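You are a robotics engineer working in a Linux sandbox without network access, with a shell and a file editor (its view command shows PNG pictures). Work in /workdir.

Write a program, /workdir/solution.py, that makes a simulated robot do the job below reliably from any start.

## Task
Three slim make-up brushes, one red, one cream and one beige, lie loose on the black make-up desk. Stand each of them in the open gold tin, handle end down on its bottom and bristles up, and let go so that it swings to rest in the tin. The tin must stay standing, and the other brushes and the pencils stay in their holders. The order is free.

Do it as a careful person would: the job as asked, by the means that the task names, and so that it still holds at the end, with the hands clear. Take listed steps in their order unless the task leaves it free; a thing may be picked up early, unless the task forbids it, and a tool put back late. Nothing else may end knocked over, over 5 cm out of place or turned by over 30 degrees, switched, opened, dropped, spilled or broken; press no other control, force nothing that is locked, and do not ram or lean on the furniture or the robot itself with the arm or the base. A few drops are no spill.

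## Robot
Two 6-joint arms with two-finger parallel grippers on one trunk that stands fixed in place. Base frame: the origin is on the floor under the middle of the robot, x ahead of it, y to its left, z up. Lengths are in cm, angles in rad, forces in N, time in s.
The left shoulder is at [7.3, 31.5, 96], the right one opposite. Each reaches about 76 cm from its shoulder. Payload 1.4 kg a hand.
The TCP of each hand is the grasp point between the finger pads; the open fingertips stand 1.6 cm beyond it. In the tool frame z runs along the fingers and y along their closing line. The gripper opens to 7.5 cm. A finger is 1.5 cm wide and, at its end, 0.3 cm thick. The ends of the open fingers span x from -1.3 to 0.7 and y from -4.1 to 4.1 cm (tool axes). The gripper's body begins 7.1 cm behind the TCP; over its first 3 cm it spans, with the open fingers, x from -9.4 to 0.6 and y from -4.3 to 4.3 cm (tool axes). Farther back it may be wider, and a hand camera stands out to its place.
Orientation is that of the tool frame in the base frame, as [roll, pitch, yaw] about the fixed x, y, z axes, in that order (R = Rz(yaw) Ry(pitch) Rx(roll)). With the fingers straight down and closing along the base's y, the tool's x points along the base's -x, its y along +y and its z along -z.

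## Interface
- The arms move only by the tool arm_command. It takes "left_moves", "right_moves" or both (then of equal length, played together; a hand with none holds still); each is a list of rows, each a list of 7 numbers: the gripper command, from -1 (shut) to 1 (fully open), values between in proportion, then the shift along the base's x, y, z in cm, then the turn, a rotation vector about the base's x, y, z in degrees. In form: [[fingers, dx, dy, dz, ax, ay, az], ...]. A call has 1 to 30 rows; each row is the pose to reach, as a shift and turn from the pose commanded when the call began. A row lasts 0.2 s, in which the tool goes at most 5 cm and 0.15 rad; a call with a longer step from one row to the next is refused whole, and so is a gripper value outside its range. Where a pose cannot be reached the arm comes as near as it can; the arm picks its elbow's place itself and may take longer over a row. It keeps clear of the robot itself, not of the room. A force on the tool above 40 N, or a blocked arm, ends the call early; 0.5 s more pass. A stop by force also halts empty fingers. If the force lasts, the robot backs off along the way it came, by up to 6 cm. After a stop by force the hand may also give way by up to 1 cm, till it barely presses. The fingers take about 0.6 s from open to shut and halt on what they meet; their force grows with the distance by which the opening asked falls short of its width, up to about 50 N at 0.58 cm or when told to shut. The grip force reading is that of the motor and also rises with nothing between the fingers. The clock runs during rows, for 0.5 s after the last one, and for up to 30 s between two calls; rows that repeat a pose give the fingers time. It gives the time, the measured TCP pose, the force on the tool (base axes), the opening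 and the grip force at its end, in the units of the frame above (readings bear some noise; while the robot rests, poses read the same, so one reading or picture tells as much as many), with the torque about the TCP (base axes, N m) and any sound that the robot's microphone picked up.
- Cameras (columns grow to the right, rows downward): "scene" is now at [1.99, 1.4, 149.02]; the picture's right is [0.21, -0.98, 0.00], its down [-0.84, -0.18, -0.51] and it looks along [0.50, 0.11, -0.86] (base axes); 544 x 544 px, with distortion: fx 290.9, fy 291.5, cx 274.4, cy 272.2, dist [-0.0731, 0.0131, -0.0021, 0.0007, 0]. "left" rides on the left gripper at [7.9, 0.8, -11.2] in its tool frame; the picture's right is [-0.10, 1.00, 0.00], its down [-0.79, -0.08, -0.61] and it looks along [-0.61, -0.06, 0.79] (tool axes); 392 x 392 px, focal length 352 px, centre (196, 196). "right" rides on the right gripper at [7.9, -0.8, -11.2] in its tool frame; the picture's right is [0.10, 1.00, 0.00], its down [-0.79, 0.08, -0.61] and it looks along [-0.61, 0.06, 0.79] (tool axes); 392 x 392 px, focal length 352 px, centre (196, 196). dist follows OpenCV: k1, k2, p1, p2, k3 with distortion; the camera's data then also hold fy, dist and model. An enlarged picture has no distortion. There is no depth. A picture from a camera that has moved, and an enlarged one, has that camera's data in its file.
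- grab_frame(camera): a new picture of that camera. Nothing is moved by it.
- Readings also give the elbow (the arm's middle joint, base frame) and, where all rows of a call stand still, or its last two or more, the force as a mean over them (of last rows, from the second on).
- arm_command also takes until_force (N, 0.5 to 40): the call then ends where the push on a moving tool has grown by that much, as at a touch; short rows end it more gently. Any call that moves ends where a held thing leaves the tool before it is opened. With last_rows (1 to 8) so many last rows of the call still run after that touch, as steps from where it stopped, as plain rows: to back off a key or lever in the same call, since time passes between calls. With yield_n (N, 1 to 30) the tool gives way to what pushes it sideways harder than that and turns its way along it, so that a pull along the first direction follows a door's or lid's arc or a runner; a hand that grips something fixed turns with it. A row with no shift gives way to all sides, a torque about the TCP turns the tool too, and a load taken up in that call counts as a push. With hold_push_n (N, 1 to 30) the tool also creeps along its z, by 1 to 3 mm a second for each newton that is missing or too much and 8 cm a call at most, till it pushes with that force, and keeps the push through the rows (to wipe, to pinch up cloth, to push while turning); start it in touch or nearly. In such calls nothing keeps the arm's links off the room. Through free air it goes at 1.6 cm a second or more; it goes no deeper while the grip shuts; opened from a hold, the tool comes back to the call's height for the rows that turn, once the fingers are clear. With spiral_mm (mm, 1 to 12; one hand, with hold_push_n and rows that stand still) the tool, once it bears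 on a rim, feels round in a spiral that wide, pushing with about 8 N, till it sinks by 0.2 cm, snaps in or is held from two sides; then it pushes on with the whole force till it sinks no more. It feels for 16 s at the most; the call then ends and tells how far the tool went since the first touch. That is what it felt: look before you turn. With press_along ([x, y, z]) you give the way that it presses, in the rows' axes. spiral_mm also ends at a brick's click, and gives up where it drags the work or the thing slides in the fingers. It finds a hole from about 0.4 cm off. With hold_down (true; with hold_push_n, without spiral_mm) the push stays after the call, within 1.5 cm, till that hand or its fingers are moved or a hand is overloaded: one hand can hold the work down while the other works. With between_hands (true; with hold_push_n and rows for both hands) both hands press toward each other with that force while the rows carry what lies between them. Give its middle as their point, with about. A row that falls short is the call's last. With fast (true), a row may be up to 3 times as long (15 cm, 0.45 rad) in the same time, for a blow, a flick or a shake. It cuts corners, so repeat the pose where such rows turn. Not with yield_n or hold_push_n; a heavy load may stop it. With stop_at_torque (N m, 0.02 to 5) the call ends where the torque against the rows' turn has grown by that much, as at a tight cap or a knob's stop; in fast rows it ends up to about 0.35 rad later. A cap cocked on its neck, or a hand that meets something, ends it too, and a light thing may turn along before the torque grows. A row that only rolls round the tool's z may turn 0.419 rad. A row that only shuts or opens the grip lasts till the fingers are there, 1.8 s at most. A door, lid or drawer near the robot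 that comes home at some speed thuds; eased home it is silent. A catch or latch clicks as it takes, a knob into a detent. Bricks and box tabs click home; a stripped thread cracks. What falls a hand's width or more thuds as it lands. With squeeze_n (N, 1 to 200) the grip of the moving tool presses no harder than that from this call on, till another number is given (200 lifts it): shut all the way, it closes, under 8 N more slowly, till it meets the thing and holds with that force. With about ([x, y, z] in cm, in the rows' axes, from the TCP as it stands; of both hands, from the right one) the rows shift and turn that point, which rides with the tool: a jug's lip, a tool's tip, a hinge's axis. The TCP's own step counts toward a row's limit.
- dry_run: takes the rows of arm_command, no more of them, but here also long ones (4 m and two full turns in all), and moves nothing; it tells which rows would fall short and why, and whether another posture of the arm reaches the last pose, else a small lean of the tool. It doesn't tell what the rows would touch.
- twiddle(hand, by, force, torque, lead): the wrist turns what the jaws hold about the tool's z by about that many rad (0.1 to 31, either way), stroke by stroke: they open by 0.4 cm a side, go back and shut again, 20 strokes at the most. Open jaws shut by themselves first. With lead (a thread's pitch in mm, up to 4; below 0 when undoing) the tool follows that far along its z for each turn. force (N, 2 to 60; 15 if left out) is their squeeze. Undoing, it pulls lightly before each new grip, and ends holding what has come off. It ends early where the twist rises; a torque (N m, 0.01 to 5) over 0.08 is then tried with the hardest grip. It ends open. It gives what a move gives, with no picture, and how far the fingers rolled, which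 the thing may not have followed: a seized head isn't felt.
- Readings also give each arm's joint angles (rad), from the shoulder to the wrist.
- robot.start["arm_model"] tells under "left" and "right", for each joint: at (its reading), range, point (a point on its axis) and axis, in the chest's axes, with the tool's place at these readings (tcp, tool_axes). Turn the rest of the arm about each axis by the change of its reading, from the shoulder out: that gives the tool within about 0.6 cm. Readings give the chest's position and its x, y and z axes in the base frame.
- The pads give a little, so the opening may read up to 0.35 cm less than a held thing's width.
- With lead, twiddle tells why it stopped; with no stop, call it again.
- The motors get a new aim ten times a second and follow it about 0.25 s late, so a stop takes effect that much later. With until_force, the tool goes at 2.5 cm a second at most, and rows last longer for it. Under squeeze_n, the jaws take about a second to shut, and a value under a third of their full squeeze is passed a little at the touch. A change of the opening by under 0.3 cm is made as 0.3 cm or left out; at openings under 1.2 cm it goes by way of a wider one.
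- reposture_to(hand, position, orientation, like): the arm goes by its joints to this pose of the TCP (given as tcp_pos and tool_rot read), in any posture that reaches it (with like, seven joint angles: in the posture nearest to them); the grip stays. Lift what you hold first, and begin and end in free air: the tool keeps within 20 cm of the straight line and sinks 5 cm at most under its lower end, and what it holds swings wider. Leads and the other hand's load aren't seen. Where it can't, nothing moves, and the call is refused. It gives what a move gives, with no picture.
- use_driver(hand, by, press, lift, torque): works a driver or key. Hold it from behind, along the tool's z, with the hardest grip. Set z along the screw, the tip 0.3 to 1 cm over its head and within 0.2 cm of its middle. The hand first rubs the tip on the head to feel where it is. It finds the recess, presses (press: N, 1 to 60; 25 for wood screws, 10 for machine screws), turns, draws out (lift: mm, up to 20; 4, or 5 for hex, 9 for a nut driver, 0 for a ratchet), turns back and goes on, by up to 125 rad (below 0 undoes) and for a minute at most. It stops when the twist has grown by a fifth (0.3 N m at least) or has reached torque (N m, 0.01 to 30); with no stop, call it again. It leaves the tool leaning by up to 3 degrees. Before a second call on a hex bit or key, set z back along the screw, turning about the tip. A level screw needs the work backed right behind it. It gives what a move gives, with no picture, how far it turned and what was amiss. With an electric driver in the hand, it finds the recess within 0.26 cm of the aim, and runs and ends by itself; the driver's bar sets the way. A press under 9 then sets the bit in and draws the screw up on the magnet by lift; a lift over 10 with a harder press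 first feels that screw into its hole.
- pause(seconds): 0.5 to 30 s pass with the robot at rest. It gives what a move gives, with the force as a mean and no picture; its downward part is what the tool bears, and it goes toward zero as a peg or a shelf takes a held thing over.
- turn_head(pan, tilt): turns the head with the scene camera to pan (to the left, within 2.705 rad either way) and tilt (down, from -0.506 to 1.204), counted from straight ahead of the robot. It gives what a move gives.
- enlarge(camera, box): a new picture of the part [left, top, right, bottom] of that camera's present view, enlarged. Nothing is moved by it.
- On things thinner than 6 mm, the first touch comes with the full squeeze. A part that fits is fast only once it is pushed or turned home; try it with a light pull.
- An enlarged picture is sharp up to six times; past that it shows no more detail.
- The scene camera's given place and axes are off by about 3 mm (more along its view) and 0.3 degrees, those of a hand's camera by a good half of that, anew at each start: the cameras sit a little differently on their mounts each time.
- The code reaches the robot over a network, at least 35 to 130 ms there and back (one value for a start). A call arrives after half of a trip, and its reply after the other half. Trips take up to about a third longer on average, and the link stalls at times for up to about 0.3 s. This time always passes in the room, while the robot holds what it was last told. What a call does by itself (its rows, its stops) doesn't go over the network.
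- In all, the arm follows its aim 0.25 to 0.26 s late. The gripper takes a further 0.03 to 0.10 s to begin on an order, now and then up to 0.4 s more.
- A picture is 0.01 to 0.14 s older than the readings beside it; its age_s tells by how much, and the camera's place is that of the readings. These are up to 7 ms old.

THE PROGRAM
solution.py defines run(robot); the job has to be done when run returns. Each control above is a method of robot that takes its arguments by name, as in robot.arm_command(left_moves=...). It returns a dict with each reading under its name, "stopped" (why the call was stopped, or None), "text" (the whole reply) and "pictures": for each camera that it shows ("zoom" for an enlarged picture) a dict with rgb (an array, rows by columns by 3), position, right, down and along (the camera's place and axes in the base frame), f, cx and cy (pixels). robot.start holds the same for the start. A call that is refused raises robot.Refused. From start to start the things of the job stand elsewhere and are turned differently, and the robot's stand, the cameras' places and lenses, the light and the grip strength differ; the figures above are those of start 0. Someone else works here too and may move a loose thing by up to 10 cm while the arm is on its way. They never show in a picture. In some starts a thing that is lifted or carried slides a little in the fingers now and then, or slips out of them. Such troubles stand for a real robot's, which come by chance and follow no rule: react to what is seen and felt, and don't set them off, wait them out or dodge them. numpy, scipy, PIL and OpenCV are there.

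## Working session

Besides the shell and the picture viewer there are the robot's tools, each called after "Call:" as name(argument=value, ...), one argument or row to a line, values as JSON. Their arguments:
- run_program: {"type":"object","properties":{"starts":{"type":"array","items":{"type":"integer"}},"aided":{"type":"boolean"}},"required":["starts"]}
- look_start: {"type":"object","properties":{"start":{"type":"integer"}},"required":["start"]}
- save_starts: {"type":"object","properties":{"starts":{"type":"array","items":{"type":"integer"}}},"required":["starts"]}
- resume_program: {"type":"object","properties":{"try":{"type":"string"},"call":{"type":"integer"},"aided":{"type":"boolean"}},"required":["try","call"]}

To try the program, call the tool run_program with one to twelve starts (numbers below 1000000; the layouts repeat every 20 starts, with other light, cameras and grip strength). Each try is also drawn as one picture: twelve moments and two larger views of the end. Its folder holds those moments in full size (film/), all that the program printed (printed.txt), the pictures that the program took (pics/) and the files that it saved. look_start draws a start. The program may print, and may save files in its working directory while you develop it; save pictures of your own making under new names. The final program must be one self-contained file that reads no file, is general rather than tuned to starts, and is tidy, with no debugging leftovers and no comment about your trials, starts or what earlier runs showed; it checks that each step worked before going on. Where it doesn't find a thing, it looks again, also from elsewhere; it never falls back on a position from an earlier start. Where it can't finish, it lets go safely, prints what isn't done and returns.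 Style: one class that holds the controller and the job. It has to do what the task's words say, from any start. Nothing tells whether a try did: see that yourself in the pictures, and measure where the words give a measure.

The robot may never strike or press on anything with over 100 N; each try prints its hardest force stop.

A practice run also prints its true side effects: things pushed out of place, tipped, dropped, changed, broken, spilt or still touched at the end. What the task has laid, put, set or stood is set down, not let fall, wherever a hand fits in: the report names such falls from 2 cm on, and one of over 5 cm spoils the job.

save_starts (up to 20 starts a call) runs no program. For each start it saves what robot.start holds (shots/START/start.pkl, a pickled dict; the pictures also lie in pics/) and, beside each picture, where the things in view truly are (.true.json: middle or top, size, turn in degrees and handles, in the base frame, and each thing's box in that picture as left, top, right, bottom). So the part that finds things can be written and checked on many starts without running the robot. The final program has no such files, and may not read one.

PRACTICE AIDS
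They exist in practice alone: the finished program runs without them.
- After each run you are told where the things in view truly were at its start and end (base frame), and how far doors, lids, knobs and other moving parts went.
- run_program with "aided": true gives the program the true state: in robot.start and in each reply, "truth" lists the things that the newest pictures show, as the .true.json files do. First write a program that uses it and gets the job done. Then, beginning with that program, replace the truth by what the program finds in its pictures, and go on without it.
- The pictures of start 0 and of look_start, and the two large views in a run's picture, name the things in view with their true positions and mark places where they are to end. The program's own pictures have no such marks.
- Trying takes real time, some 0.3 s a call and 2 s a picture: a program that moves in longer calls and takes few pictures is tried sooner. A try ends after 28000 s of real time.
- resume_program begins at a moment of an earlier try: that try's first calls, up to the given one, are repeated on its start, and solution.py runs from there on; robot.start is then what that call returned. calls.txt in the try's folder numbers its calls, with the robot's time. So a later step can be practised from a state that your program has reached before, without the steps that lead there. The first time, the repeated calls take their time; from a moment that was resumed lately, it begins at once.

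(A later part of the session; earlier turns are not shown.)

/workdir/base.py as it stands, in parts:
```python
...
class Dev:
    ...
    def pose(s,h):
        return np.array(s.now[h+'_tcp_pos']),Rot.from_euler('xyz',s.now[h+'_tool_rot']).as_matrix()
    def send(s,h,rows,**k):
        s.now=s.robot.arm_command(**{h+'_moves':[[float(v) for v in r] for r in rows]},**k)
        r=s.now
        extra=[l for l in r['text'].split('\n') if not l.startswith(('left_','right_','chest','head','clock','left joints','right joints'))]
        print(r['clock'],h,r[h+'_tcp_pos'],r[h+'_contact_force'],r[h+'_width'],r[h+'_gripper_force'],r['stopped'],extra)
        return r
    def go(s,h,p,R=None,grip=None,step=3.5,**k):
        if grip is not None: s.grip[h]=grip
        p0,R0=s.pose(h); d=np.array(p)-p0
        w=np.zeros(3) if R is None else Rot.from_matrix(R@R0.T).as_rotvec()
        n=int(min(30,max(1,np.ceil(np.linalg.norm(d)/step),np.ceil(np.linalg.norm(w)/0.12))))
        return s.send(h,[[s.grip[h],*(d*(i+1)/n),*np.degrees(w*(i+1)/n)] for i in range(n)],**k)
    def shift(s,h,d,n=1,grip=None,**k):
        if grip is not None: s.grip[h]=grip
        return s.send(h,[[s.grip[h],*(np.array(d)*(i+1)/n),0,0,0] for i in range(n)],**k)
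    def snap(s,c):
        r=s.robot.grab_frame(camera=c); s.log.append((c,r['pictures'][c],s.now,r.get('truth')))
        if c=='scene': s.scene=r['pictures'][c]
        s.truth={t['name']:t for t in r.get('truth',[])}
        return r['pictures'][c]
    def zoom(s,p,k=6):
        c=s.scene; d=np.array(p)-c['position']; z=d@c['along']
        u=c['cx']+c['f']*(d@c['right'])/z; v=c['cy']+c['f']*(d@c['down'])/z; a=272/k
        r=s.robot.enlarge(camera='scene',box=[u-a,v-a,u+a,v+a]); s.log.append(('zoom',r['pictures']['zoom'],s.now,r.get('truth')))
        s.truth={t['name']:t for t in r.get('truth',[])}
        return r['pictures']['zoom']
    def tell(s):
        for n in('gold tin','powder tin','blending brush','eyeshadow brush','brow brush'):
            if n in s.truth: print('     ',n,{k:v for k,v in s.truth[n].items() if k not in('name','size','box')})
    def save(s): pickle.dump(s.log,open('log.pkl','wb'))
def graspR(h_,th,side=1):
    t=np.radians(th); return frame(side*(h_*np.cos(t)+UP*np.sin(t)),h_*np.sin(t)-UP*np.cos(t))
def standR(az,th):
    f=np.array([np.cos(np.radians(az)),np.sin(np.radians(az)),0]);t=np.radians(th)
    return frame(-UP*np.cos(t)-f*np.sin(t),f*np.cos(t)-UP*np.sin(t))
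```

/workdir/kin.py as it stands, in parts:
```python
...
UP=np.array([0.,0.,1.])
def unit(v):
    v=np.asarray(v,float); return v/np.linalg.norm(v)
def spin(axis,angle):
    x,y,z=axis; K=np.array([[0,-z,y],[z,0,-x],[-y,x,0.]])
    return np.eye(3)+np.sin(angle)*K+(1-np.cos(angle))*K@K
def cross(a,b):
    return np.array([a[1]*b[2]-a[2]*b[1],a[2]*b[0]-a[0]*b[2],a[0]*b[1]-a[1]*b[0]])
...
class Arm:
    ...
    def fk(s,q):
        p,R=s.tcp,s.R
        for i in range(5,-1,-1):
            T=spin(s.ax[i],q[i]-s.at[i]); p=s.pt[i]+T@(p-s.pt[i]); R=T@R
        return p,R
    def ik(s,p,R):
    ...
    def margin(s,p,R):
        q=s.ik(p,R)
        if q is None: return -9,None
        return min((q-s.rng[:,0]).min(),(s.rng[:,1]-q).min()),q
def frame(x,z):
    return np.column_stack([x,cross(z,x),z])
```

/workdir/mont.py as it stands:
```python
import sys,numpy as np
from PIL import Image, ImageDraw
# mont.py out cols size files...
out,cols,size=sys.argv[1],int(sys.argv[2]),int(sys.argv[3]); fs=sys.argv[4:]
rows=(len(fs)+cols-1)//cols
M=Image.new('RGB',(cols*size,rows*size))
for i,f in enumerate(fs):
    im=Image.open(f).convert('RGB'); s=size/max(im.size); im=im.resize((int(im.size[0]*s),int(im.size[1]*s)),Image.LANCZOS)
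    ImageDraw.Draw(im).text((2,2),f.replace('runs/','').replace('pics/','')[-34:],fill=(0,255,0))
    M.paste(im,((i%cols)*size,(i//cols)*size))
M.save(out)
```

Call:
run_program(
  starts=[0],
  aided=true,
)

```text
start 0: the program ran to its end; ended at 30 s after 41 calls; force stops 0; side effects: far brush is still touched; picture: runs/003_start0/film.png
truly, at the start (base frame, cm): blending brush middle [51.1, 24.2, 74.5], turned 0.0 degrees; gold tin top [66.0, 13.8, 74.4], turned 48.0 degrees; brow brush middle [52.0, 4.0, 74.5], turned 0.0 degrees; eyeshadow brush middle [44.6, 13.4, 74.5], turned 0.0 degrees; blush brush middle [49.3, 63.2, 82.7], turned -1.0 degrees; foundation cap middle [44.9, -14.1, 83.0], turned 8.0 degrees; eyeshadow palette lid middle [38.1, 71.3, 75.4], turned to -0.0 degrees (shut 0.0, open 125.0); eyeshadow palette middle [38.1, 71.3, 74.5], turned 20.0 degrees; perfume cap middle [41.2, -19.2, 78.6], turned 20.0 degrees; foundation bottle middle [44.9, -14.1, 78.3], turned 8.0 degrees; brush holder middle [50.9, 60.6, 78.2], turned 8.0 degrees; contour brush middle [55.6, 58.5, 82.2], turned 2.0 degrees; fan brush middle [55.1, 64.2, 83.4], turned -2.0 degrees; perfume bottle middle [41.2, -19.2, 75.9], turned 20.0 degrees; body balm jar lid middle [56.3, 45.4, 80.5], turned 0.0 degrees; face mist bottle middle [45.4, -25.6, 79.9], turned -8.0 degrees
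truly, at the end (base frame, cm): blending brush middle [67.1, 14.3, 92.6], turned 85.0 degrees; gold tin top [66.0, 13.8, 74.4], turned 48.0 degrees; brow brush middle [51.4, 4.0, 74.5], turned 0.0 degrees; eyeshadow brush middle [44.6, 13.4, 74.5], turned 0.0 degrees; powder brush middle [66.0, -0.7, 82.7], turned 2.0 degrees; powder tin middle [66.0, 13.8, 78.1], turned 48.0 degrees; cheek brush middle [69.4, -1.0, 81.2], turned 0.0 degrees; stipple brush middle [74.3, -0.8, 81.4], turned -1.0 degrees; brow pen cap middle [64.8, -8.0, 88.3], turned -4.0 degrees; bulb mirror middle [83.4, 28.6, 97.0], turned -85.0 degrees; buffing brush middle [70.3, -5.6, 80.3], turned 0.0 degrees; brow pen middle [66.5, -6.1, 81.8], turned -4.0 degrees; face mist pump middle [45.4, -25.6, 87.3], slid to -0.0 (shut 0.0, open 0.5); brush pot middle [70.4, -3.4, 77.5], turned 2.0 degrees; highlight brush middle [74.2, -5.4, 80.2], turned 2.0 degrees; highlighter box middle [85.2, -0.1, 80.4], turned -14.0 degrees
truly, parts that move: eyeshadow palette lid turns from 0 (shut) to 125 (open) degrees: -0 at the start, -0 to -0 on the way, -0 at the end; powder compact lid turns from 0 (shut) to 125 (open) degrees: -0 at the start, -0 to -0 on the way, -0 at the end; string light button slides from 0 (shut) to 3 (open) mm: -0 at the start, -0 to -0 on the way, -0 at the end; face mist pump slides from 0 (shut) to 5 (open) mm: -0 at the start, -0 to -0 on the way, -0 at the end; far tower top drawer slides from 0 (shut) to 270 (open) mm: 0 at the start, 0 to 0 on the way, 0 at the end; bulb mirror button slides from 0 (shut) to 3 (open) mm: -0 at the start, -0 to -0 on the way, -0 at the end
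.14, -0.03, 0.03]
19.2 left [50.42, 21.68, 75.57] [-1.1, -0.1, 4.3] 4.49 0.1 None []
[-3.082, -0.56, 1.53] [-0.11, 0.04, -0.02]
20.2 left [50.5, 21.68, 75.57] [5.5, -4.5, 3.4] 4.49 0.0 None []
[-3.082, -0.571, 1.525] [-0.06, 0.03, -0.05]
21.1 left [50.46, 21.74, 75.65] [5.1, -3.9, 1.5] 4.49 0.1 None []
22.1 left [50.57, 21.7, 75.64] [6.9, -3.9, 1.2] 0.87 50.2 None []
      gold tin {'top': [66.0, 13.8, 74.4], 'yaw': 48.0}
      powder tin {'centre': [66.0, 13.8, 78.1], 'yaw': 48.0, 'tilt': 0, 'foot_top_z': [74.0, 82.2]}
      blending brush {'centre': [50.8, 24.2, 74.5], 'yaw': -1.0, 'tilt': 90, 'foot_top_z': [73.9, 75.0]}
      eyeshadow brush {'centre': [44.6, 13.4, 74.5], 'yaw': 0.0, 'tilt': 90, 'foot_top_z': [74.0, 75.0]}
      brow brush {'centre': [51.4, 4.0, 74.5], 'yaw': 0.0, 'tilt': 90, 'foot_top_z': [73.8, 75.2]}
23.6 left [51.79, 21.23, 81.56] [-2.7, 1.8, -4.3] 0.87 50.0 None []
      gold tin {'top': [66.0, 13.8, 74.4], 'yaw': 48.0}
      powder tin {'centre': [66.0, 13.8, 78.1], 'yaw': 48.0, 'tilt': 0, 'foot_top_z': [74.0, 82.2]}
      blending brush {'centre': [52.1, 23.7, 80.0], 'yaw': -1.0, 'tilt': 88, 'foot_top_z': [79.1, 80.9]}
      eyeshadow brush {'centre': [44.6, 13.4, 74.5], 'yaw': 0.0, 'tilt': 90, 'foot_top_z': [74.0, 75.0]}
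      brow brush {'centre': [51.4, 4.0, 74.5], 'yaw': 0.0, 'tilt': 90, 'foot_top_z': [73.8, 75.2]}
27.6 left [48.53, 20.63, 98.04] [3.1, -0.9, -1.0] 0.87 49.8 None []
      gold tin {'top': [66.0, 13.8, 74.4], 'yaw': 48.0}
      powder tin {'centre': [66.0, 13.8, 78.1], 'yaw': 48.0, 'tilt': 0, 'foot_top_z': [74.0, 82.2]}
      blending brush {'centre': [50.2, 20.3, 94.4], 'yaw': 80.0, 'tilt': 3, 'foot_top_z': [85.2, 103.5]}
      eyeshadow brush {'centre': [44.6, 13.4, 74.5], 'yaw': 0.0, 'tilt': 90, 'foot_top_z': [74.0, 75.0]}
      brow brush {'centre': [51.4, 4.0, 74.5], 'yaw': 0.0, 'tilt': 90, 'foot_top_z': [73.8, 75.2]}
29.5 left [65.21, 14.15, 98.3] [-8.6, 3.1, -2.1] 0.87 50.0 None []
30.3 left [65.27, 14.12, 96.24] [-1.2, 1.5, 1.1] 0.87 50.3 None []
      gold tin {'top': [66.0, 13.8, 74.4], 'yaw': 48.0}
      powder tin {'centre': [66.0, 13.8, 78.1], 'yaw': 48.0, 'tilt': 0, 'foot_top_z': [74.0, 82.2]}
      blending brush {'centre': [67.1, 14.3, 92.6], 'yaw': 85.0, 'tilt': 1, 'foot_top_z': [83.4, 101.7]}
      eyeshadow brush {'centre': [44.6, 13.4, 74.5], 'yaw': 0.0, 'tilt': 90, 'foot_top_z': [74.0, 75.0]}
      brow brush {'centre': [51.4, 4.0, 74.5], 'yaw': 0.0, 'tilt': 90, 'foot_top_z': [73.8, 75.2]}
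```

```bash
cd /workdir; d=$(ls -d runs/* | tail -1); cat $d/printed.txt; python3 mont.py my/m.png 4 440 $(ls $d/pics/*.png | grep -v '000_\|scene')
```

```text
2.0 right [24.15, -27.96, 100.2] [2.8, 1.8, 2.3] 7.5 0.0 None []
3.3 left [25.17, 50.25, 100.93] [4.5, 4.5, 2.2] 7.5 0.0 None []
      gold tin {'top': [66.0, 13.8, 74.4], 'yaw': 48.0}
      blending brush {'centre': [51.1, 24.2, 74.5], 'yaw': 0.0, 'tilt': 90, 'foot_top_z': [74.0, 75.0]}
      eyeshadow brush {'centre': [44.6, 13.4, 74.5], 'yaw': 0.0, 'tilt': 90, 'foot_top_z': [74.0, 75.0]}
      brow brush {'centre': [52.0, 4.0, 74.5], 'yaw': 0.0, 'tilt': 90, 'foot_top_z': [74.0, 75.0]}
7.5 left [46.82, 27.06, 94.61] [-6.8, 3.3, -3.3] 7.5 0.1 None ['left hand out of reach, approached as far as the arm can: row 12 (row 12: joint 4 at its end (1 is at the shoulder); short by 3.0 cm and 0.122 rad)']
9.2 left [50.32, 21.51, 82.18] [-10.9, 6.5, 0.4] 4.51 0.1 None []
10.4 left [50.48, 21.6, 78.97] [-1.1, 0.8, 0.6] 4.51 0.0 None []
11.3 left [50.42, 21.61, 78.56] [5.6, -3.7, -0.5] 4.51 0.1 None []
[-3.085, -0.557, 1.534] [0.06, 0.03, 0.07]
12.1 left [50.4, 21.69, 78.21] [2.0, -1.2, 1.0] 4.51 0.1 None []
[-3.085, -0.555, 1.536] [-0.02, 0.02, 0.04]
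12.8 left [50.34, 21.75, 77.91] [-6.4, 1.9, 1.3] 4.51 0.0 None []
[-3.081, -0.557, 1.533] [-0.02, 0.04, 0.05]
13.6 left [50.36, 21.68, 77.45] [-4.2, 1.6, 1.4] 4.51 0.0 None []
[-3.081, -0.557, 1.531] [-0.02, 0.04, 0.06]
14.4 left [50.37, 21.66, 77.04] [-10.8, 5.9, 2.9] 4.51 0.2 None []
[-3.081, -0.557, 1.531] [-0.02, -0.01, 0.02]
15.2 left [50.37, 21.63, 76.63] [-7.6, 4.6, 1.6] 4.51 0.1 None []
[-3.083, -0.556, 1.531] [-0.01, 0.01, 0.04]
16.1 left [50.43, 21.63, 76.21] [-3.4, 1.6, 1.6] 4.51 0.0 None []
[-3.088, -0.555, 1.534] [0.0, 0.02, 0.05]
16.9 left [50.38, 21.64, 75.71] [-6.7, 3.0, 1.8] 4.51 0.0 None []
[-3.082, -0.557, 1.532] [0.02, -0.01, 0.06]
17.6 left [50.41, 21.65, 75.64] [-3.8, 0.3, 2.7] 4.49 0.0 None []
[-3.082, -0.557, 1.531] [-0.14, -0.01, 0.06]
18.4 left [50.4, 21.67, 75.62] [-6.8, 3.1, 3.0] 4.49 0.1 None []
[-3.082, -0.558, 1.531] [-0.14, -0.03, 0.03]
19.2 left [50.42, 21.68, 75.57] [-1.1, -0.1, 4.3] 4.49 0.1 None []
[-3.082, -0.56, 1.53] [-0.11, 0.04, -0.02]
20.2 left [50.5, 21.68, 75.57] [5.5, -4.5, 3.4] 4.49 0.0 None []
[-3.082, -0.571, 1.525] [-0.06, 0.03, -0.05]
21.1 left [50.46, 21.74, 75.65] [5.1, -3.9, 1.5] 4.49 0.1 None []
22.1 left [50.57, 21.7, 75.64] [6.9, -3.9, 1.2] 0.87 50.2 None []
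      gold tin {'top': [66.0, 13.8, 74.4], 'yaw': 48.0}
      powder tin {'centre': [66.0, 13.8, 78.1], 'yaw': 48.0, 'tilt': 0, 'foot_top_z': [74.0, 82.2]}
      blending brush {'centre': [50.8, 24.2, 74.5], 'yaw': -1.0, 'tilt': 90, 'foot_top_z': [73.9, 75.0]}
      eyeshadow brush {'centre': [44.6, 13.4, 74.5], 'yaw': 0.0, 'tilt': 90, 'foot_top_z': [74.0, 75.0]}
      brow brush {'centre': [51.4, 4.0, 74.5], 'yaw': 0.0, 'tilt': 90, 'foot_top_z': [73.8, 75.2]}
23.6 left [51.79, 21.23, 81.56] [-2.7, 1.8, -4.3] 0.87 50.0 None []
      gold tin {'top': [66.0, 13.8, 74.4], 'yaw': 48.0}
      powder tin {'centre': [66.0, 13.8, 78.1], 'yaw': 48.0, 'tilt': 0, 'foot_top_z': [74.0, 82.2]}
      blending brush {'centre': [52.1, 23.7, 80.0], 'yaw': -1.0, 'tilt': 88, 'foot_top_z': [79.1, 80.9]}
      eyeshadow brush {'centre': [44.6, 13.4, 74.5], 'yaw': 0.0, 'tilt': 90, 'foot_top_z': [74.0, 75.0]}
      brow brush {'centre': [51.4, 4.0, 74.5], 'yaw': 0.0, 'tilt': 90, 'foot_top_z': [73.8, 75.2]}
27.6 left [48.53, 20.63, 98.04] [3.1, -0.9, -1.0] 0.87 49.8 None []
      gold tin {'top': [66.0, 13.8, 74.4], 'yaw': 48.0}
      powder tin {'centre': [66.0, 13.8, 78.1], 'yaw': 48.0, 'tilt': 0, 'foot_top_z': [74.0, 82.2]}
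      blending brush {'centre': [50.2, 20.3, 94.4], 'yaw': 80.0, 'tilt': 3, 'foot_top_z': [85.2, 103.5]}
      eyeshadow brush {'centre': [44.6, 13.4, 74.5], 'yaw': 0.0, 'tilt': 90, 'foot_top_z': [74.0, 75.0]}
      brow brush {'centre': [51.4, 4.0, 74.5], 'yaw': 0.0, 'tilt': 90, 'foot_top_z': [73.8, 75.2]}
29.5 left [65.21, 14.15, 98.3] [-8.6, 3.1, -2.1] 0.87 50.0 None []
30.3 left [65.27, 14.12, 96.24] [-1.2, 1.5, 1.1] 0.87 50.3 None []
      gold tin {'top': [66.0, 13.8, 74.4], 'yaw': 48.0}
      powder tin {'centre': [66.0, 13.8, 78.1], 'yaw': 48.0, 'tilt': 0, 'foot_top_z': [74.0, 82.2]}
      blending brush {'centre': [67.1, 14.3, 92.6], 'yaw': 85.0, 'tilt': 1, 'foot_top_z': [83.4, 101.7]}
      eyeshadow brush {'centre': [44.6, 13.4, 74.5], 'yaw': 0.0, 'tilt': 90, 'foot_top_z': [74.0, 75.0]}
      brow brush {'centre': [51.4, 4.0, 74.5], 'yaw': 0.0, 'tilt': 90, 'foot_top_z': [73.8, 75.2]}
```

View /workdir/my/m.png

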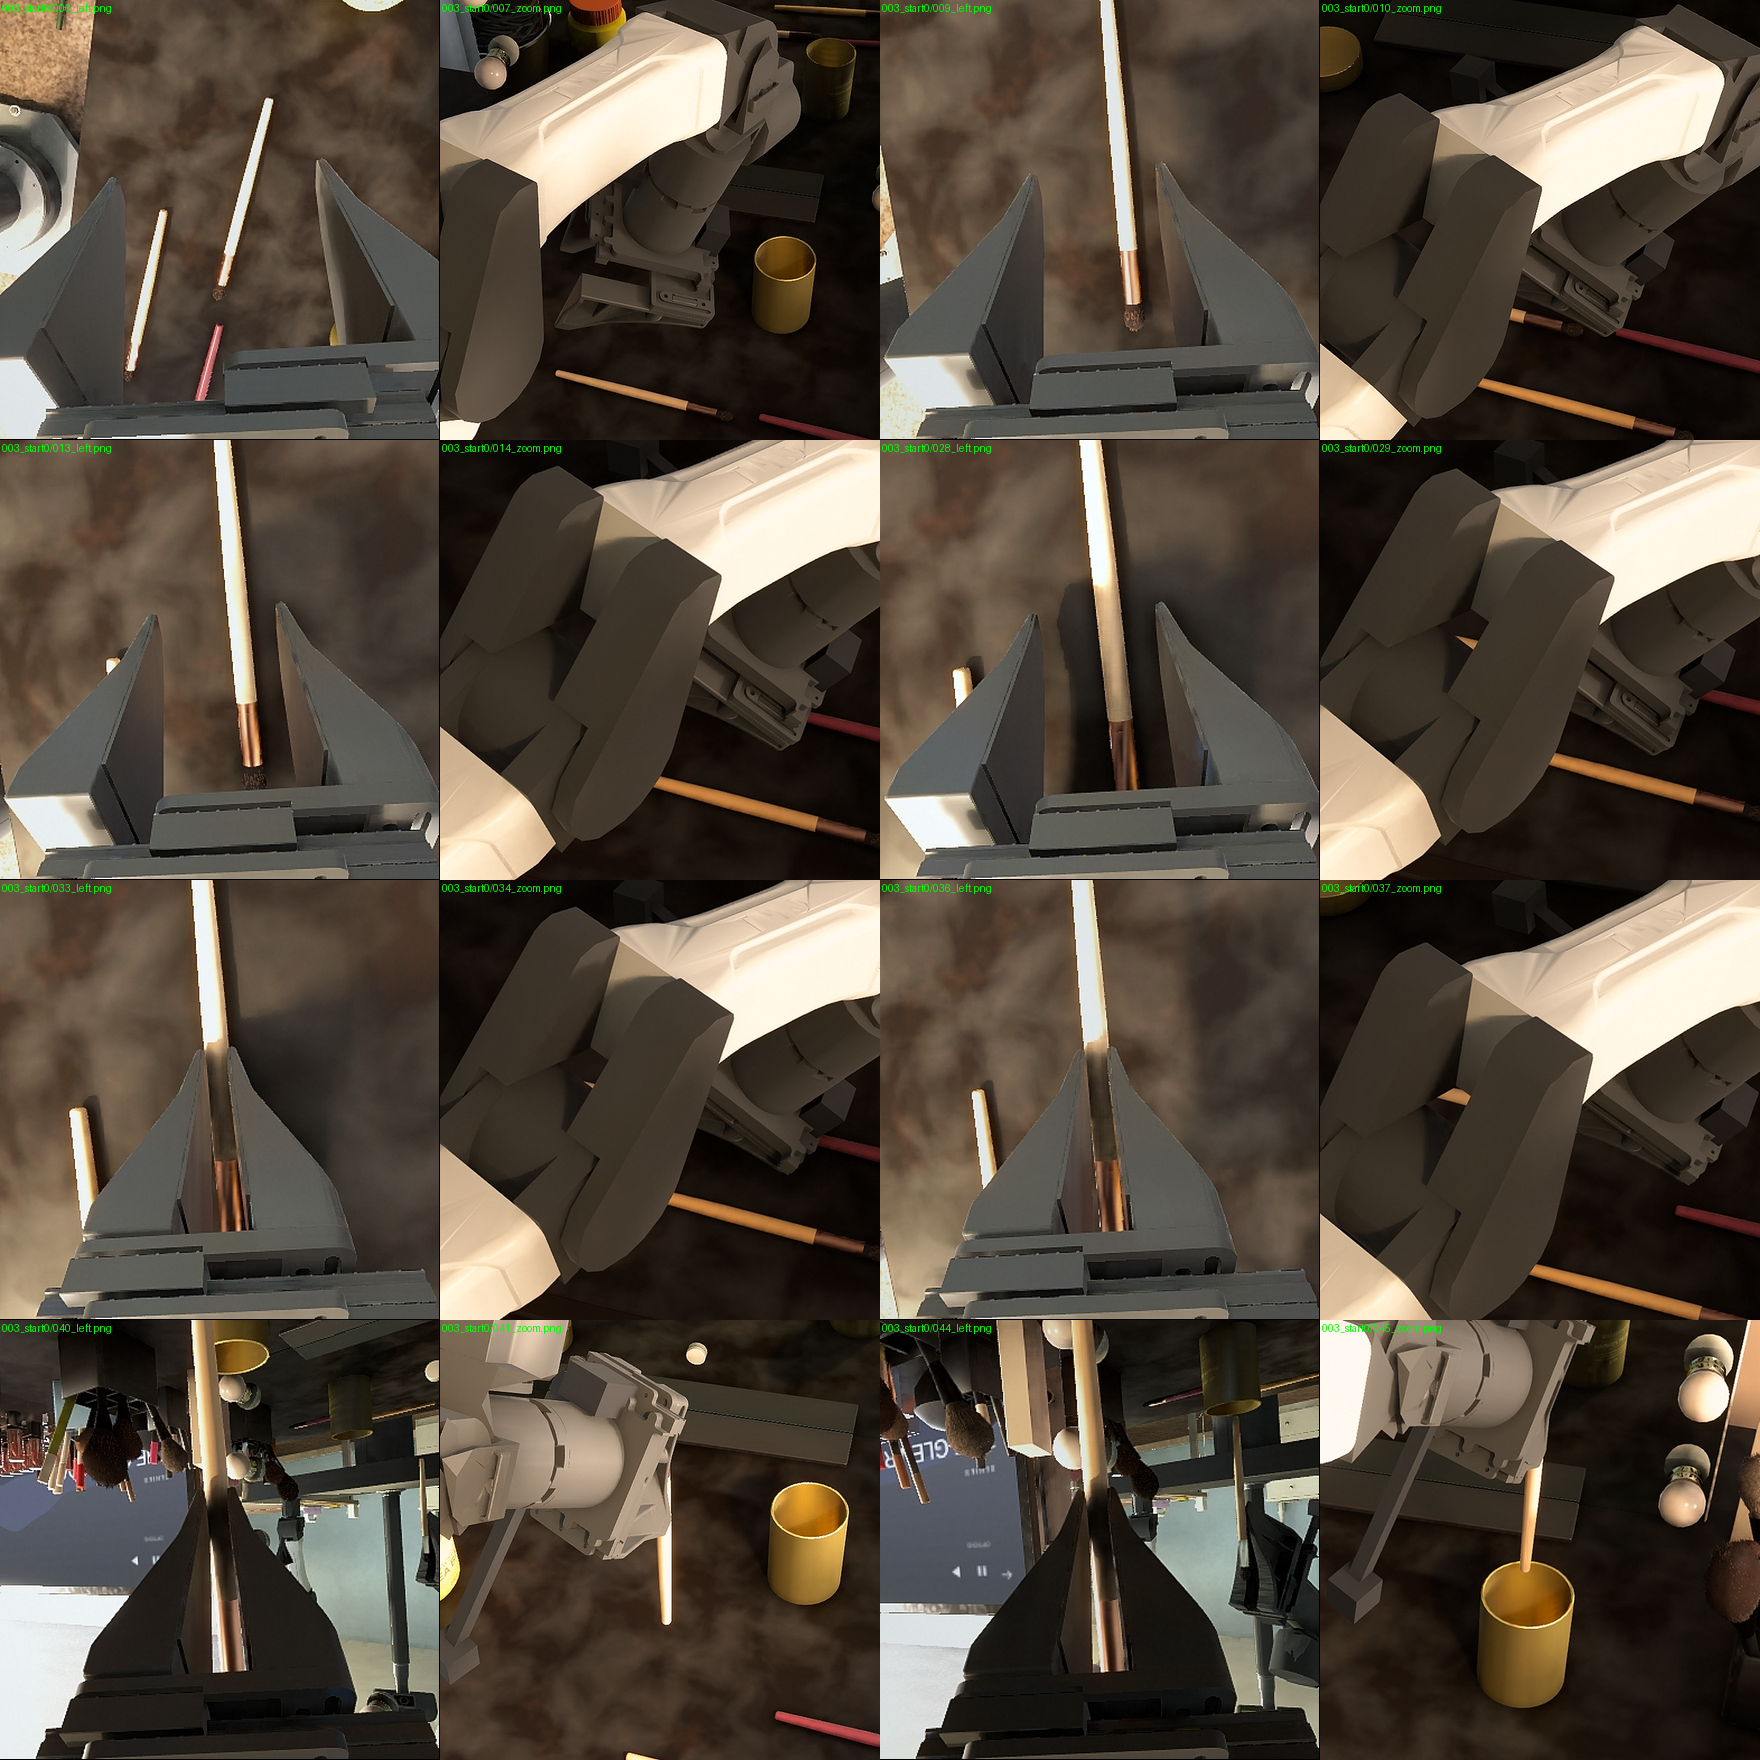

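```bash
cd /workdir; cat kin.py base.py > solution.py; cat >> solution.py <<'E'
def run(robot):
    s=Dev(robot)
    s.go('right',[24,-32,100])
    s.now=robot.turn_head(pan=0.1,tilt=0.8); c=s.snap('scene')
    A=s.arm['left']
    for axis,grip in ((1,0),(0,0),(2,-1)):
        best=[]
        for p in ([42,8,108],[45,15,112],[38,5,115],[35,10,120],[48,20,120],[30,12,125],[45,25,100]):
            p=np.array(p,float); v=unit(p-c['position']); a=unit(cross(v,UP))
            for sg in(1,-1):
              for t in np.arange(0,6.28,.1):
                b=spin(v,t)@a
                R=[frame(sg*v,b),frame(cross(sg*v,b),b),frame(b,-v)][axis]
                pp=p-R@[-4,0,-7]
                m,q=A.margin(pp,R); best.append((m,len(best),pp,R,q))
        m,_,p,R,q=max(best); print(m,p,q)
        s.now=robot.reposture_to(hand='left',position=p.tolist(),orientation=Rot.from_matrix(R).as_euler('xyz').tolist())
        s.shift('left',[0,0,0],grip=grip)
        s.zoom(p+R@[-2,0,-8],2.2)
    s.save()
E
```

```text
(no output)
```

Call:
run_program(
  starts=[1],
)

```text
start 1: the program crashed; ended at 8 s after 10 calls; force stops 0; side effects: none; picture: runs/004_start1/film.png
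truly, at the start (base frame, cm): blending brush middle [51.1, 24.2, 74.5], turned 0.0 degrees; gold tin top [65.2, 12.0, 74.4], turned 162.0 degrees; brow brush middle [52.0, 4.0, 74.5], turned 0.0 degrees; eyeshadow brush middle [44.6, 13.4, 74.5], turned 0.0 degrees; foundation cap middle [44.9, -14.1, 83.0], turned 8.0 degrees; perfume cap middle [41.2, -19.2, 78.6], turned 20.0 degrees; foundation bottle middle [44.9, -14.1, 78.3], turned 8.0 degrees; face mist pump middle [45.4, -25.6, 87.3], slid to -0.0 (shut 0.0, open 0.5); perfume bottle middle [41.2, -19.2, 75.9], turned 20.0 degrees; face mist bottle middle [45.4, -25.6, 79.9], turned -8.0 degrees; body balm jar lid middle [56.3, 45.4, 80.5], turned 0.0 degrees; kabuki brush middle [51.2, -21.7, 77.5], turned 0.0 degrees; string light button middle [6.1, 47.2, 109.2], slid to -0.0 (shut 0.0, open 0.3); body balm jar middle [56.3, 45.4, 77.6], turned 0.0 degrees; lipstick cap middle [53.8, -26.1, 79.4], turned 0.0 degrees; lash glue box middle [56.8, -15.5, 75.0], turned 5.0 degrees
truly, at the end (base frame, cm): blending brush middle [51.1, 24.2, 74.5], turned 0.0 degrees; gold tin top [65.2, 12.0, 74.4], turned 162.0 degrees; brow brush middle [52.0, 4.0, 74.5], turned 0.0 degrees; eyeshadow brush middle [44.6, 13.4, 74.5], turned 0.0 degrees; face mist pump middle [45.4, -25.6, 87.3], slid to -0.0 (shut 0.0, open 0.5); perfume cap middle [41.2, -19.2, 78.6], turned 20.0 degrees; face mist bottle middle [45.4, -25.6, 79.9], turned -8.0 degrees; powder compact lid middle [44.1, -34.2, 75.4], turned to -0.0 degrees (shut 0.0, open 125.0); foundation cap middle [44.9, -14.1, 83.0], turned 8.0 degrees; powder compact middle [44.1, -34.2, 74.5], turned 10.0 degrees; perfume bottle middle [41.2, -19.2, 75.9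], turned 20.0 degrees; foundation bottle middle [44.9, -14.1, 78.3], turned 8.0 degrees; blotting paper pack middle [48.4, -30.4, 74.2], turned 28.0 degrees; lip gloss wand middle [54.3, -37.3, 79.6], turned -10.0 degrees; lipstick cap middle [53.8, -26.1, 79.4], turned 0.0 degrees; kabuki brush middle [51.2, -21.7, 77.5], turned 0.0 degrees
truly, parts that move: face mist pump slides from 0 (shut) to 5 (open) mm: -0 at the start, -0 to -0 on the way, -0 at the end; string light button slides from 0 (shut) to 3 (open) mm: -0 at the start, -0 to -0 on the way, -0 at the end; powder compact lid turns from 0 (shut) to 125 (open) degrees: -0 at the start, -0 to -0 on the way, -0 at the end
2.2 right [24.32, -31.95, 100.15] [3.0, 1.6, 1.1] 7.49 0.0 None []
0.8875329459344892 [ 31.32   4.3  123.02] [ 0.46 -0.5   2.17 -0.26  0.99  0.83]
5.9 left [31.37, 4.36, 123.49] [1.1, -0.3, 1.1] 3.7 0.0 None []
0.8814277813745077 [ 36.2    7.15 123.28] [ 0.48 -0.51  2.17 -0.25  1.01 -0.75]
8.2 left [36.34, 7.12, 123.38] [2.1, -0.3, 2.7] 3.7 0.0 None []
-1.0836240335897174 [ 37.25  14.84 114.21] [ 0.27  1.35  0.52 -2.62  1.13 -2.94]
Traceback (most recent call last):
  File "solution.py", line 113, in run
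    s.now=robot.reposture_to(hand='left',position=p.tolist(),orientation=Rot.from_matrix(R).as_euler('xyz').tolist())
          ~~~~~~~~~~~~~~~~~~^^^^^^^^^^^^^^^^^^^^^^^^^^^^^^^^^^^^^^^^^^^^^^^^^^^^^^^^^^^^^^^^^^^^^^^^^^^^^^^^^^^^^^^^^
Refused: it found no way there; nothing moved
```

```bash
cd /workdir; d=$(ls -d runs/* | tail -1); cat > /tmp/g.py <<E
import pickle,cv2,numpy as np
from scipy.spatial.transform import Rotation as Rot
L=[l for l in pickle.load(open('$d/log.pkl','rb')) if l[0]=='zoom']; out=[]
for i,(_,c,now,_t) in enumerate(L):
    p=np.array(now['left_tcp_pos']);R=Rot.from_euler('xyz',now['left_tool_rot']).as_matrix()
    im=(255*(c['rgb']/255.)**.6).astype(np.uint8).copy()
    def P(t):
        d=p+R@np.array(t,float)-c['position'];z=d@c['along'];return (int(c['cx']+c['f']*d@c['right']/z),int(c['cy']+c['f']*d@c['down']/z))
    for a in range(-10,11,2):
        for b in range(-18,9,2):
            if i<2 and b>2 or i==2 and b<-8: continue
            t=[(a,0,b),(-4,a,b),(a,b,-7)][i]
            cv2.circle(im,P(t),2 if a==0 or b==0 else 1,(255,0,0) if a==0 or b==0 else (0,255,0),-1)
    out.append(im)
cv2.imwrite('my/m.png',np.hstack(out)[:,:,::-1])
E
python3 /tmp/g.py
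```

```text
Traceback (most recent call last):
  File "/tmp/g.py", line 3, in <module>
    L=[l for l in pickle.load(open('runs/004_start1/log.pkl','rb')) if l[0]=='zoom']; out=[]
                              ~~~~^^^^^^^^^^^^^^^^^^^^^^^^^^^^^^^^
FileNotFoundError: [Errno 2] No such file or directory: 'runs/004_start1/log.pkl'
```

View /workdir/my/m.png

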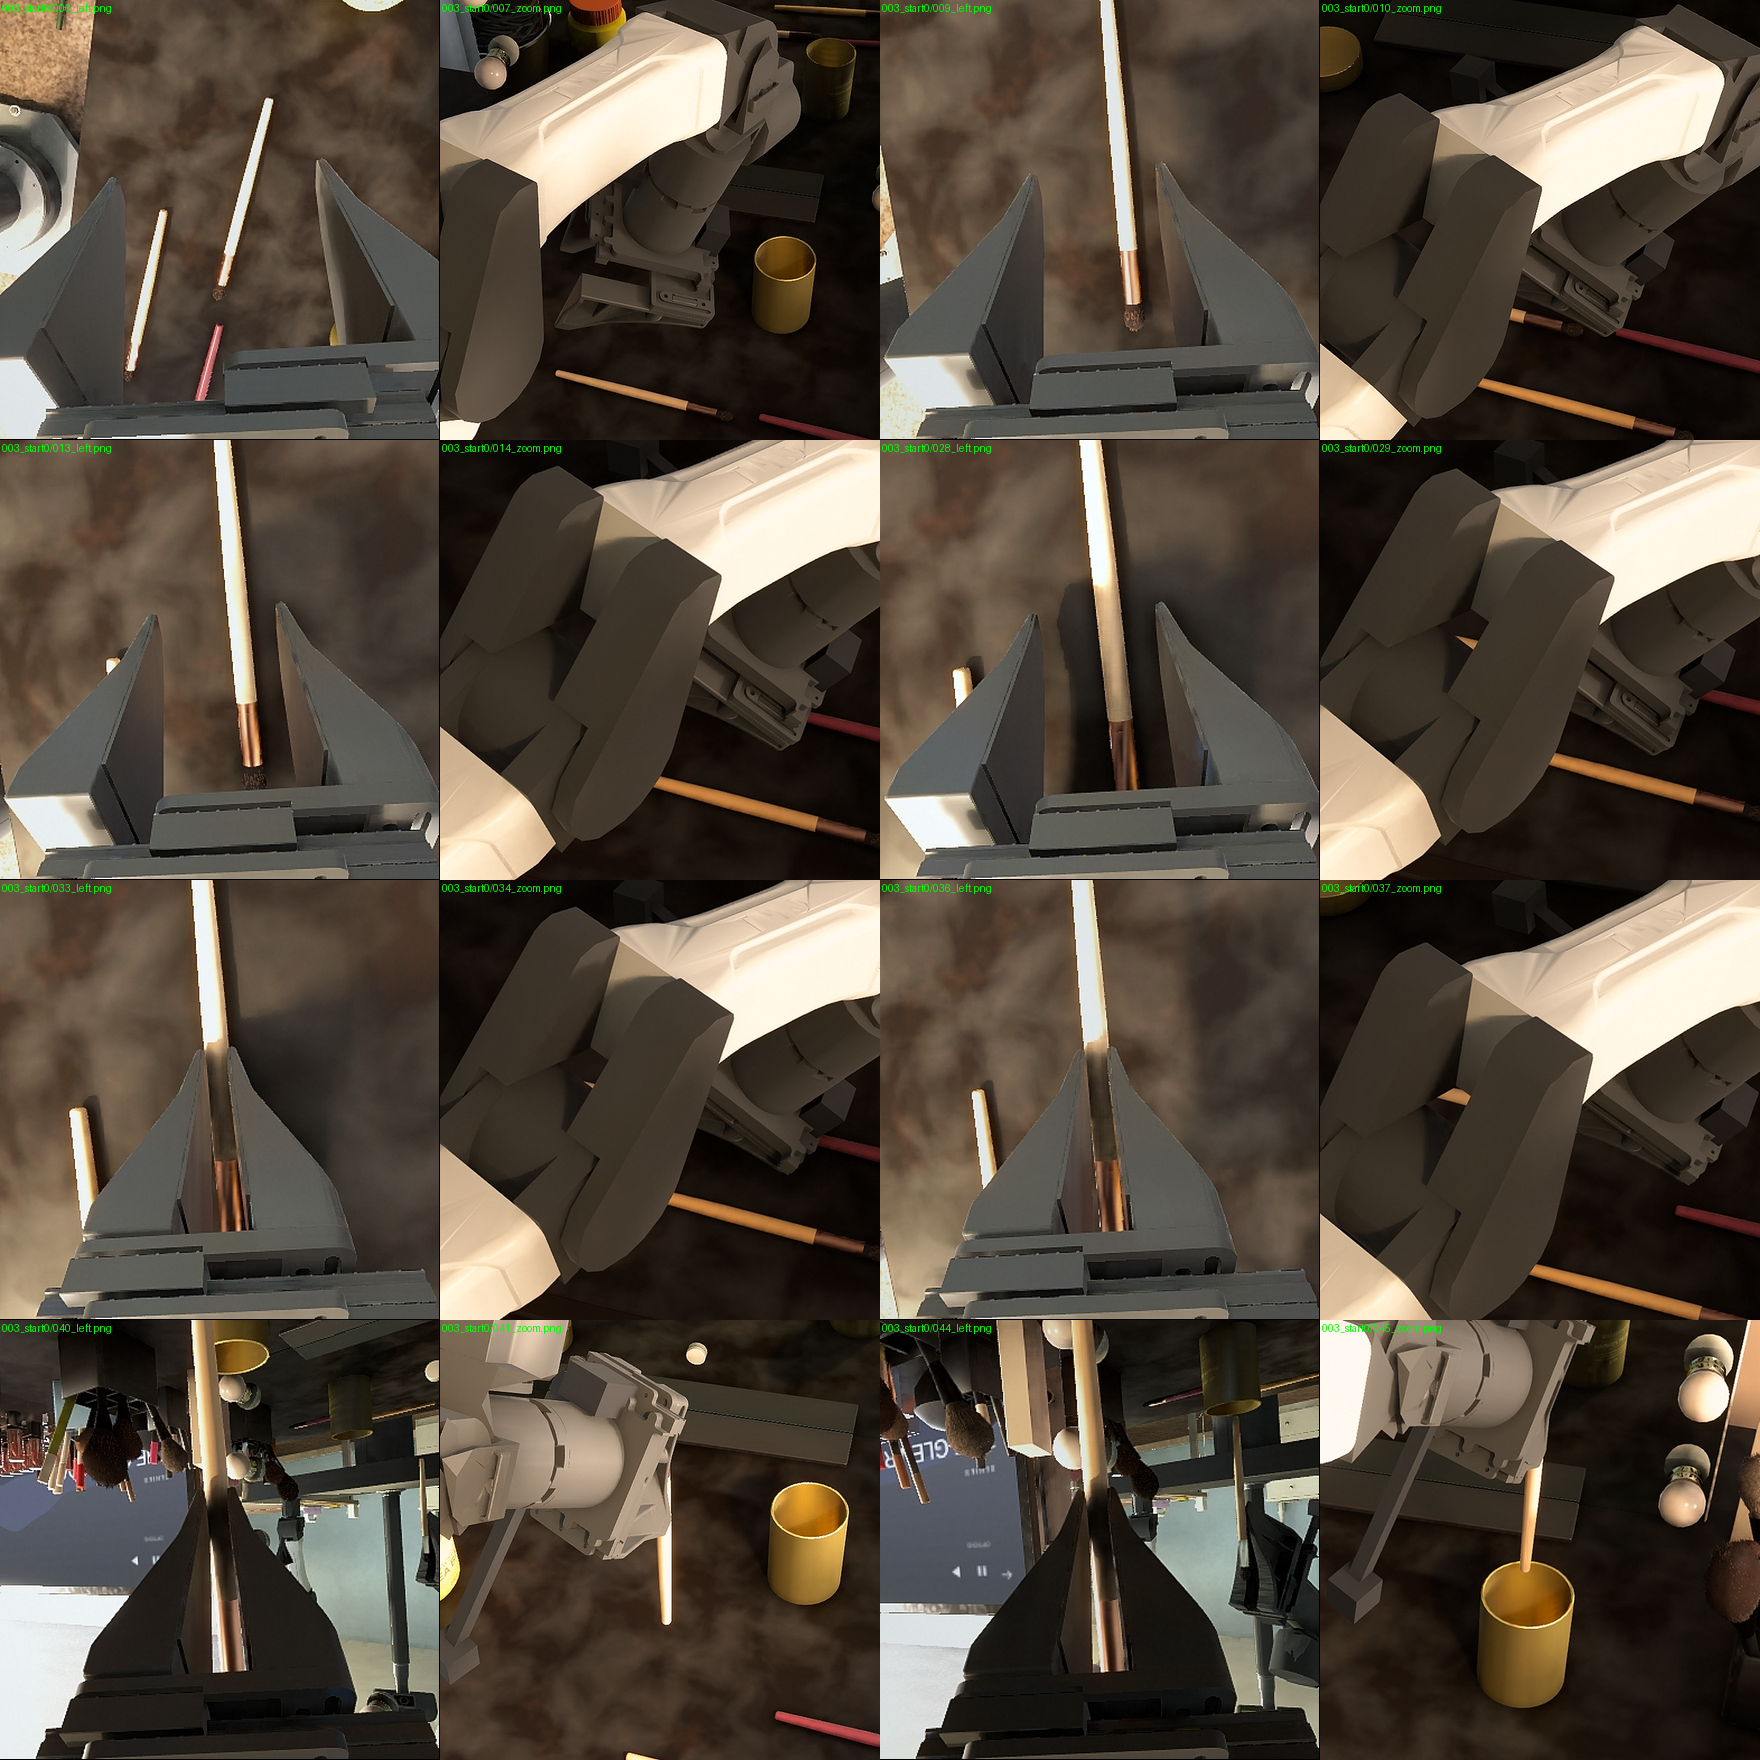

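```bash
cd /workdir; rm my/m.png; d=$(ls -d runs/* | tail -1); cat > /tmp/g.py <<E
import sys; sys.path.insert(0,'/workdir')
from kin import *
import pickle,cv2,glob,json
A=Arm(pickle.load(open('shots/1/start.pkl','rb')),'left')
out=[]
for i,(f,p,q) in enumerate(zip(sorted(glob.glob('$d/pics/*zoom.png')),([31.37, 4.36, 123.49],[36.34, 7.12, 123.38]),([0.46,-0.5,2.17,-0.26,0.99,0.83],[0.48,-0.51,2.17,-0.25,1.01,-0.75]))):
    c={k:np.array(v) for k,v in json.load(open(f[:-3]+'json')).items()}
    p=np.array(p);R=A.fk(np.array(q))[1]
    im=(255*(cv2.imread(f)/255.)**.6).astype(np.uint8).copy()
    def P(t):
        d=p+R@np.array(t,float)-c['position'];z=d@c['along'];return (int(c['cx']+c['f']*(d@c['right'])/z),int(c['cy']+c['f']*(d@c['down'])/z))
    for a in range(-10,11,2):
        for b in range(-18,3,2):
            t=[(a,0,b),(-4,a,b)][i]
            cv2.circle(im,P(t),2 if a==0 or b==0 else 1,(0,0,255) if a==0 or b==0 else (0,255,0),-1)
    out.append(im)
cv2.imwrite('my/m.png',np.hstack(out))
E
python3 /tmp/g.py
```

```text
(no output)
```

View /workdir/my/m.png

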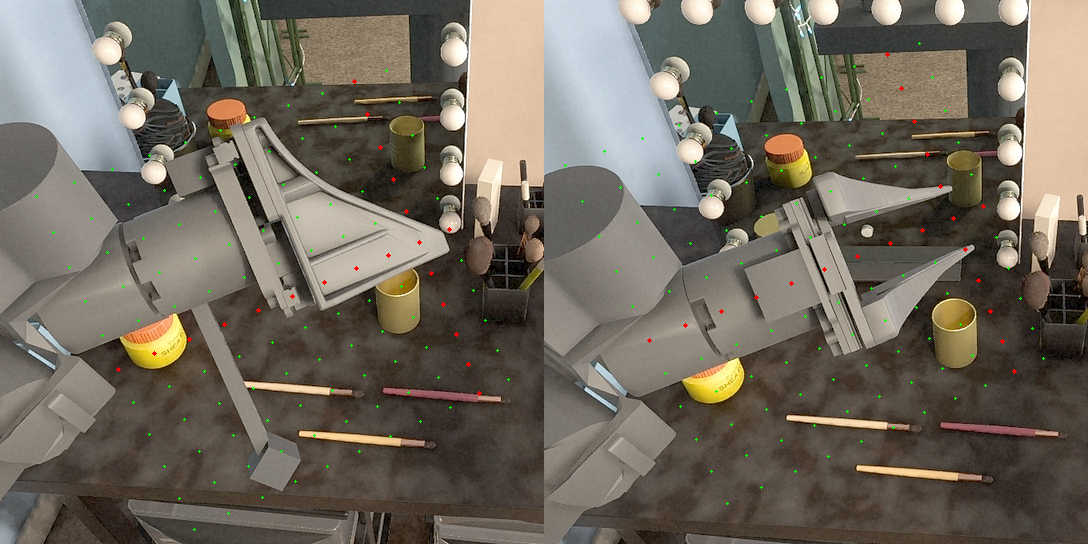

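```bash
cd /workdir; cat > aided.py <<'E'
DESK=74.
def hand_spheres(w):
    S=[(-4.4,0,-11.5,3.2),(-4.4,0,-16.6,3.4),(-8.3,0,-10,1.6),(8.5,0,-12,2.2),(3,0,-12,1)]
    for sg in(-1,1):
        S+=[(-.4,sg*(w/2+.1),.6,.5),(.2,sg*(w/2+.6),-3,.7),(-4.2,sg*(w/2+.6),-3,.7)]
        for x in(-8.7,-5.7,-2.7,.3): S+=[(x,sg*(w/2+2),-6,.5),(x,sg*3.9,-8.2,.5)]
    return np.array(S)
class Aid(Dev):
    def clear(s,p,R,w=4,tip=None):
        S=hand_spheres(w)
        if tip is not None: S=np.vstack([S]+[[*(tip*k),.6] for k in(-.55,-.3,.33,.66,1)])
        P=p+S[:,:3]@R.T; r=np.hypot(*(P[:,:2]-s.tin[:2]).T); z=P[:,2]-DESK
        d=np.hypot(np.maximum(r-3.1,0),np.maximum(z-8.2,0))
        if s.count: d=np.minimum(d,np.hypot(np.maximum(np.hypot(*(P[:,:2]-s.tin[:2]-[2.5,0]).T)-5,0),np.maximum(z-18,0)))
        return (d-S[:,3]).min(), (z-S[:,3]).min()
    def travel(s,h,p,R,grip=None,tip=None):
        if grip is not None: s.grip[h]=grip
        A=s.arm[h]; p0,R0=s.pose(h); q0=A.ik(p0,R0); q1=A.ik(np.array(p,float),R)
        w=(s.grip[h]+1)*3.75
        best=None
        for b in(0,.1,.2,.35,.5):
            T=np.linspace(0,1,41); path=[A.fk(q0+(q1-q0)*t+np.array([0,-b,0,0,0,0])*np.sin(np.pi*t)) for t in T]
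            c=np.array([min(s.clear(*x,w,tip)) for x in path]); need=np.minimum(4,np.minimum(c[0]+8*T,c[-1]+8*(1-T)))-.3
            sc=(c-need).min()
            if best is None or sc>best[0]: best=(sc,b,path)
            if sc>0: break
        if best[1]: print('bump',best[:2])
        s.follow(h,best[2][:-1]+[(np.array(p,float),R)])
    def follow(s,h,path):
        gap=lambda a,b:max(np.linalg.norm(a[0]-b[0])/3.5,Rot.from_matrix(a[1]@b[1].T).magnitude()/.13)
        keep=[s.pose(h)]
        for i,x in enumerate(path):
            if i==len(path)-1 or gap(keep[-1],path[i+1])>1: keep.append(x)
        for k in range(0,len(keep)-1,30):
            p0,R0=keep[k]
            s.send(h,[[s.grip[h],*(p-p0),*Rot.from_matrix(R@R0.T).as_rotvec(degrees=True)] for p,R in keep[k+1:k+31]])
    def touch(s,h,zexp):
        p,R=s.pose(h)
        for i in range(8):
            z0=s.pose(h)[0][2]; s.shift(h,[0,0,-.6],n=2)
            if z0-s.pose(h)[0][2]<.2: break
    def brush(s,n):
        t=s.truth[n]; a=np.radians(t['yaw']); hd=np.array([-np.sin(a),np.cos(a),0]); hd*=np.sign(hd[1])
        return np.array(t['centre'])+hd*t['size'][2]/2,hd
    def grasps(s,end,hd,alongs,ths):
        out=[]
        for al in alongs:
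            for th in ths:
                for roll in(-12,-6,0,6,12):
                    R=spin(hd,np.radians(roll))@graspR(hd,th); p=end-hd*al-R@PINCH; hov=p+UP*7+hd*3
                    m=min(s.arm['left'].margin(x,R)[0] for x in(p,hov)); c=min(s.clear(x,R)[0] for x in (p,hov,(p+hov)/2))
                    out.append((min(m,.3)*10+min(c,2.5)*2-abs(roll)*.1,m,c,al,th,roll,p,R,hov))
        return max(out,key=lambda x:x[0])
    def pick(s,n,g):
        sc,m,c,al,th,roll,p,R,hov=g; print('PICK',n,np.array(g[:6]))
        s.travel('left',hov,R,grip=.07); s.snap('left')
        s.go('left',p+UP*3,R); s.go('left',p+UP*1.5,R); s.snap('left'); s.touch('left',0)
        s.shift('left',[0,0,0],grip=-1); s.snap('left'); s.log[-1]+=('grasp',n)
        p1,R1=s.pose('left'); end,hd=s.brush(n)
        s.go('left',hov+UP*1,R); s.snap('left')
        return R1.T@(end-p1),R1.T@hd
PINCH=np.array([-.4,0,1.05])
PARK=frame(np.array([-1.,0,0]),-UP)
def run(robot):
    s=Aid(robot); s.count=0
    s.go('right',[24,-28,100]); s.go('left',[25,50,101])
    s.now=robot.turn_head(pan=0.3,tilt=0.95); s.snap('scene')
    for k,n in enumerate(['blending brush','eyeshadow brush','brow brush']):
        s.zoom([50,16,74],2.4); s.tell(); s.tin=np.array(s.truth['gold tin']['top']); T=s.truth; s.zoom(s.tin+UP*9); s.truth=T
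        end,hd=s.brush(n); g=s.grasps(end,hd,[11.5],[22,17])
        if g[1]<.1 or g[2]<1:
            print('relocate',g[:6])
            g=s.grasps(end,hd,[8,6,10],[0,-10,10,-20]); tip,ax=s.pick(n,g)
            R=graspR(np.array([0,1.,0]),g[4]); p=np.array([end[0]-6,29,74.5])-R@tip
            s.travel('left',p+UP*5,R,tip=tip); s.go('left',p+UP*1.5,R); s.touch('left',0); s.shift('left',[0,0,0],grip=0); s.shift('left',[0,0,8],n=3)
            s.travel('left',[25,50,101],PARK); s.zoom([50,16,74],2.4); s.tell()
            end,hd=s.brush(n); g=s.grasps(end,hd,[11.5],[22,17])
        tip,ax=s.pick(n,g); th=np.degrees(np.arctan2(ax[2],ax[0]))
        d=s.tin-s.arm['left'].pt[0]; az=np.degrees(np.arctan2(d[1],d[0]))-10
        f=np.array([np.cos(np.radians(az)),np.sin(np.radians(az)),0]); side=cross(UP,f)
        R=standR(az,th+8); dn=R@ax
        foot=s.tin+side*[1.1,-1.1,0][k]-f*.5
        s.travel('left',foot-dn*11.5-R@tip,R,tip=tip)
        s.go('left',foot-dn*9.5-R@tip,R); s.snap('left'); s.zoom(s.tin+UP*9); s.tell(); s.log[-1]+=('over',n,tip,ax)
        s.tin=np.array(s.truth['gold tin']['top']); foot=s.tin+side*[1.1,-1.1,0][k]-f*.5
        p1,R1=s.pose('left'); t=s.truth[n]; err=np.array(t['centre'])-(p1+R1@(tip-ax*t['size'][2]/2)); print('ERR',err)
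        s.go('left',foot-dn*6-R@tip-err,R); s.zoom(s.tin+UP*9)
        s.go('left',foot-dn*1.5-R@tip-err,R,step=1); s.touch('left',0); s.snap('left'); s.zoom(s.tin+UP*9); s.tell()
        s.shift('left',[0,0,0],grip=-.3); s.shift('left',-f*7+UP*4,n=4); s.snap('left'); s.count+=1
        s.travel('left',[25,50,101],PARK)
    s.zoom([50,16,74],2.4); s.zoom(s.tin+UP*9); s.tell()
    s.save()
E
cat > quiet.py <<'E'
import builtins
_out=open('out.txt','w')
def print(*a): builtins.print(*a,file=_out,flush=True)
E
cat quiet.py kin.py base.py aided.py > solution.py
```

```text
(no output)
```

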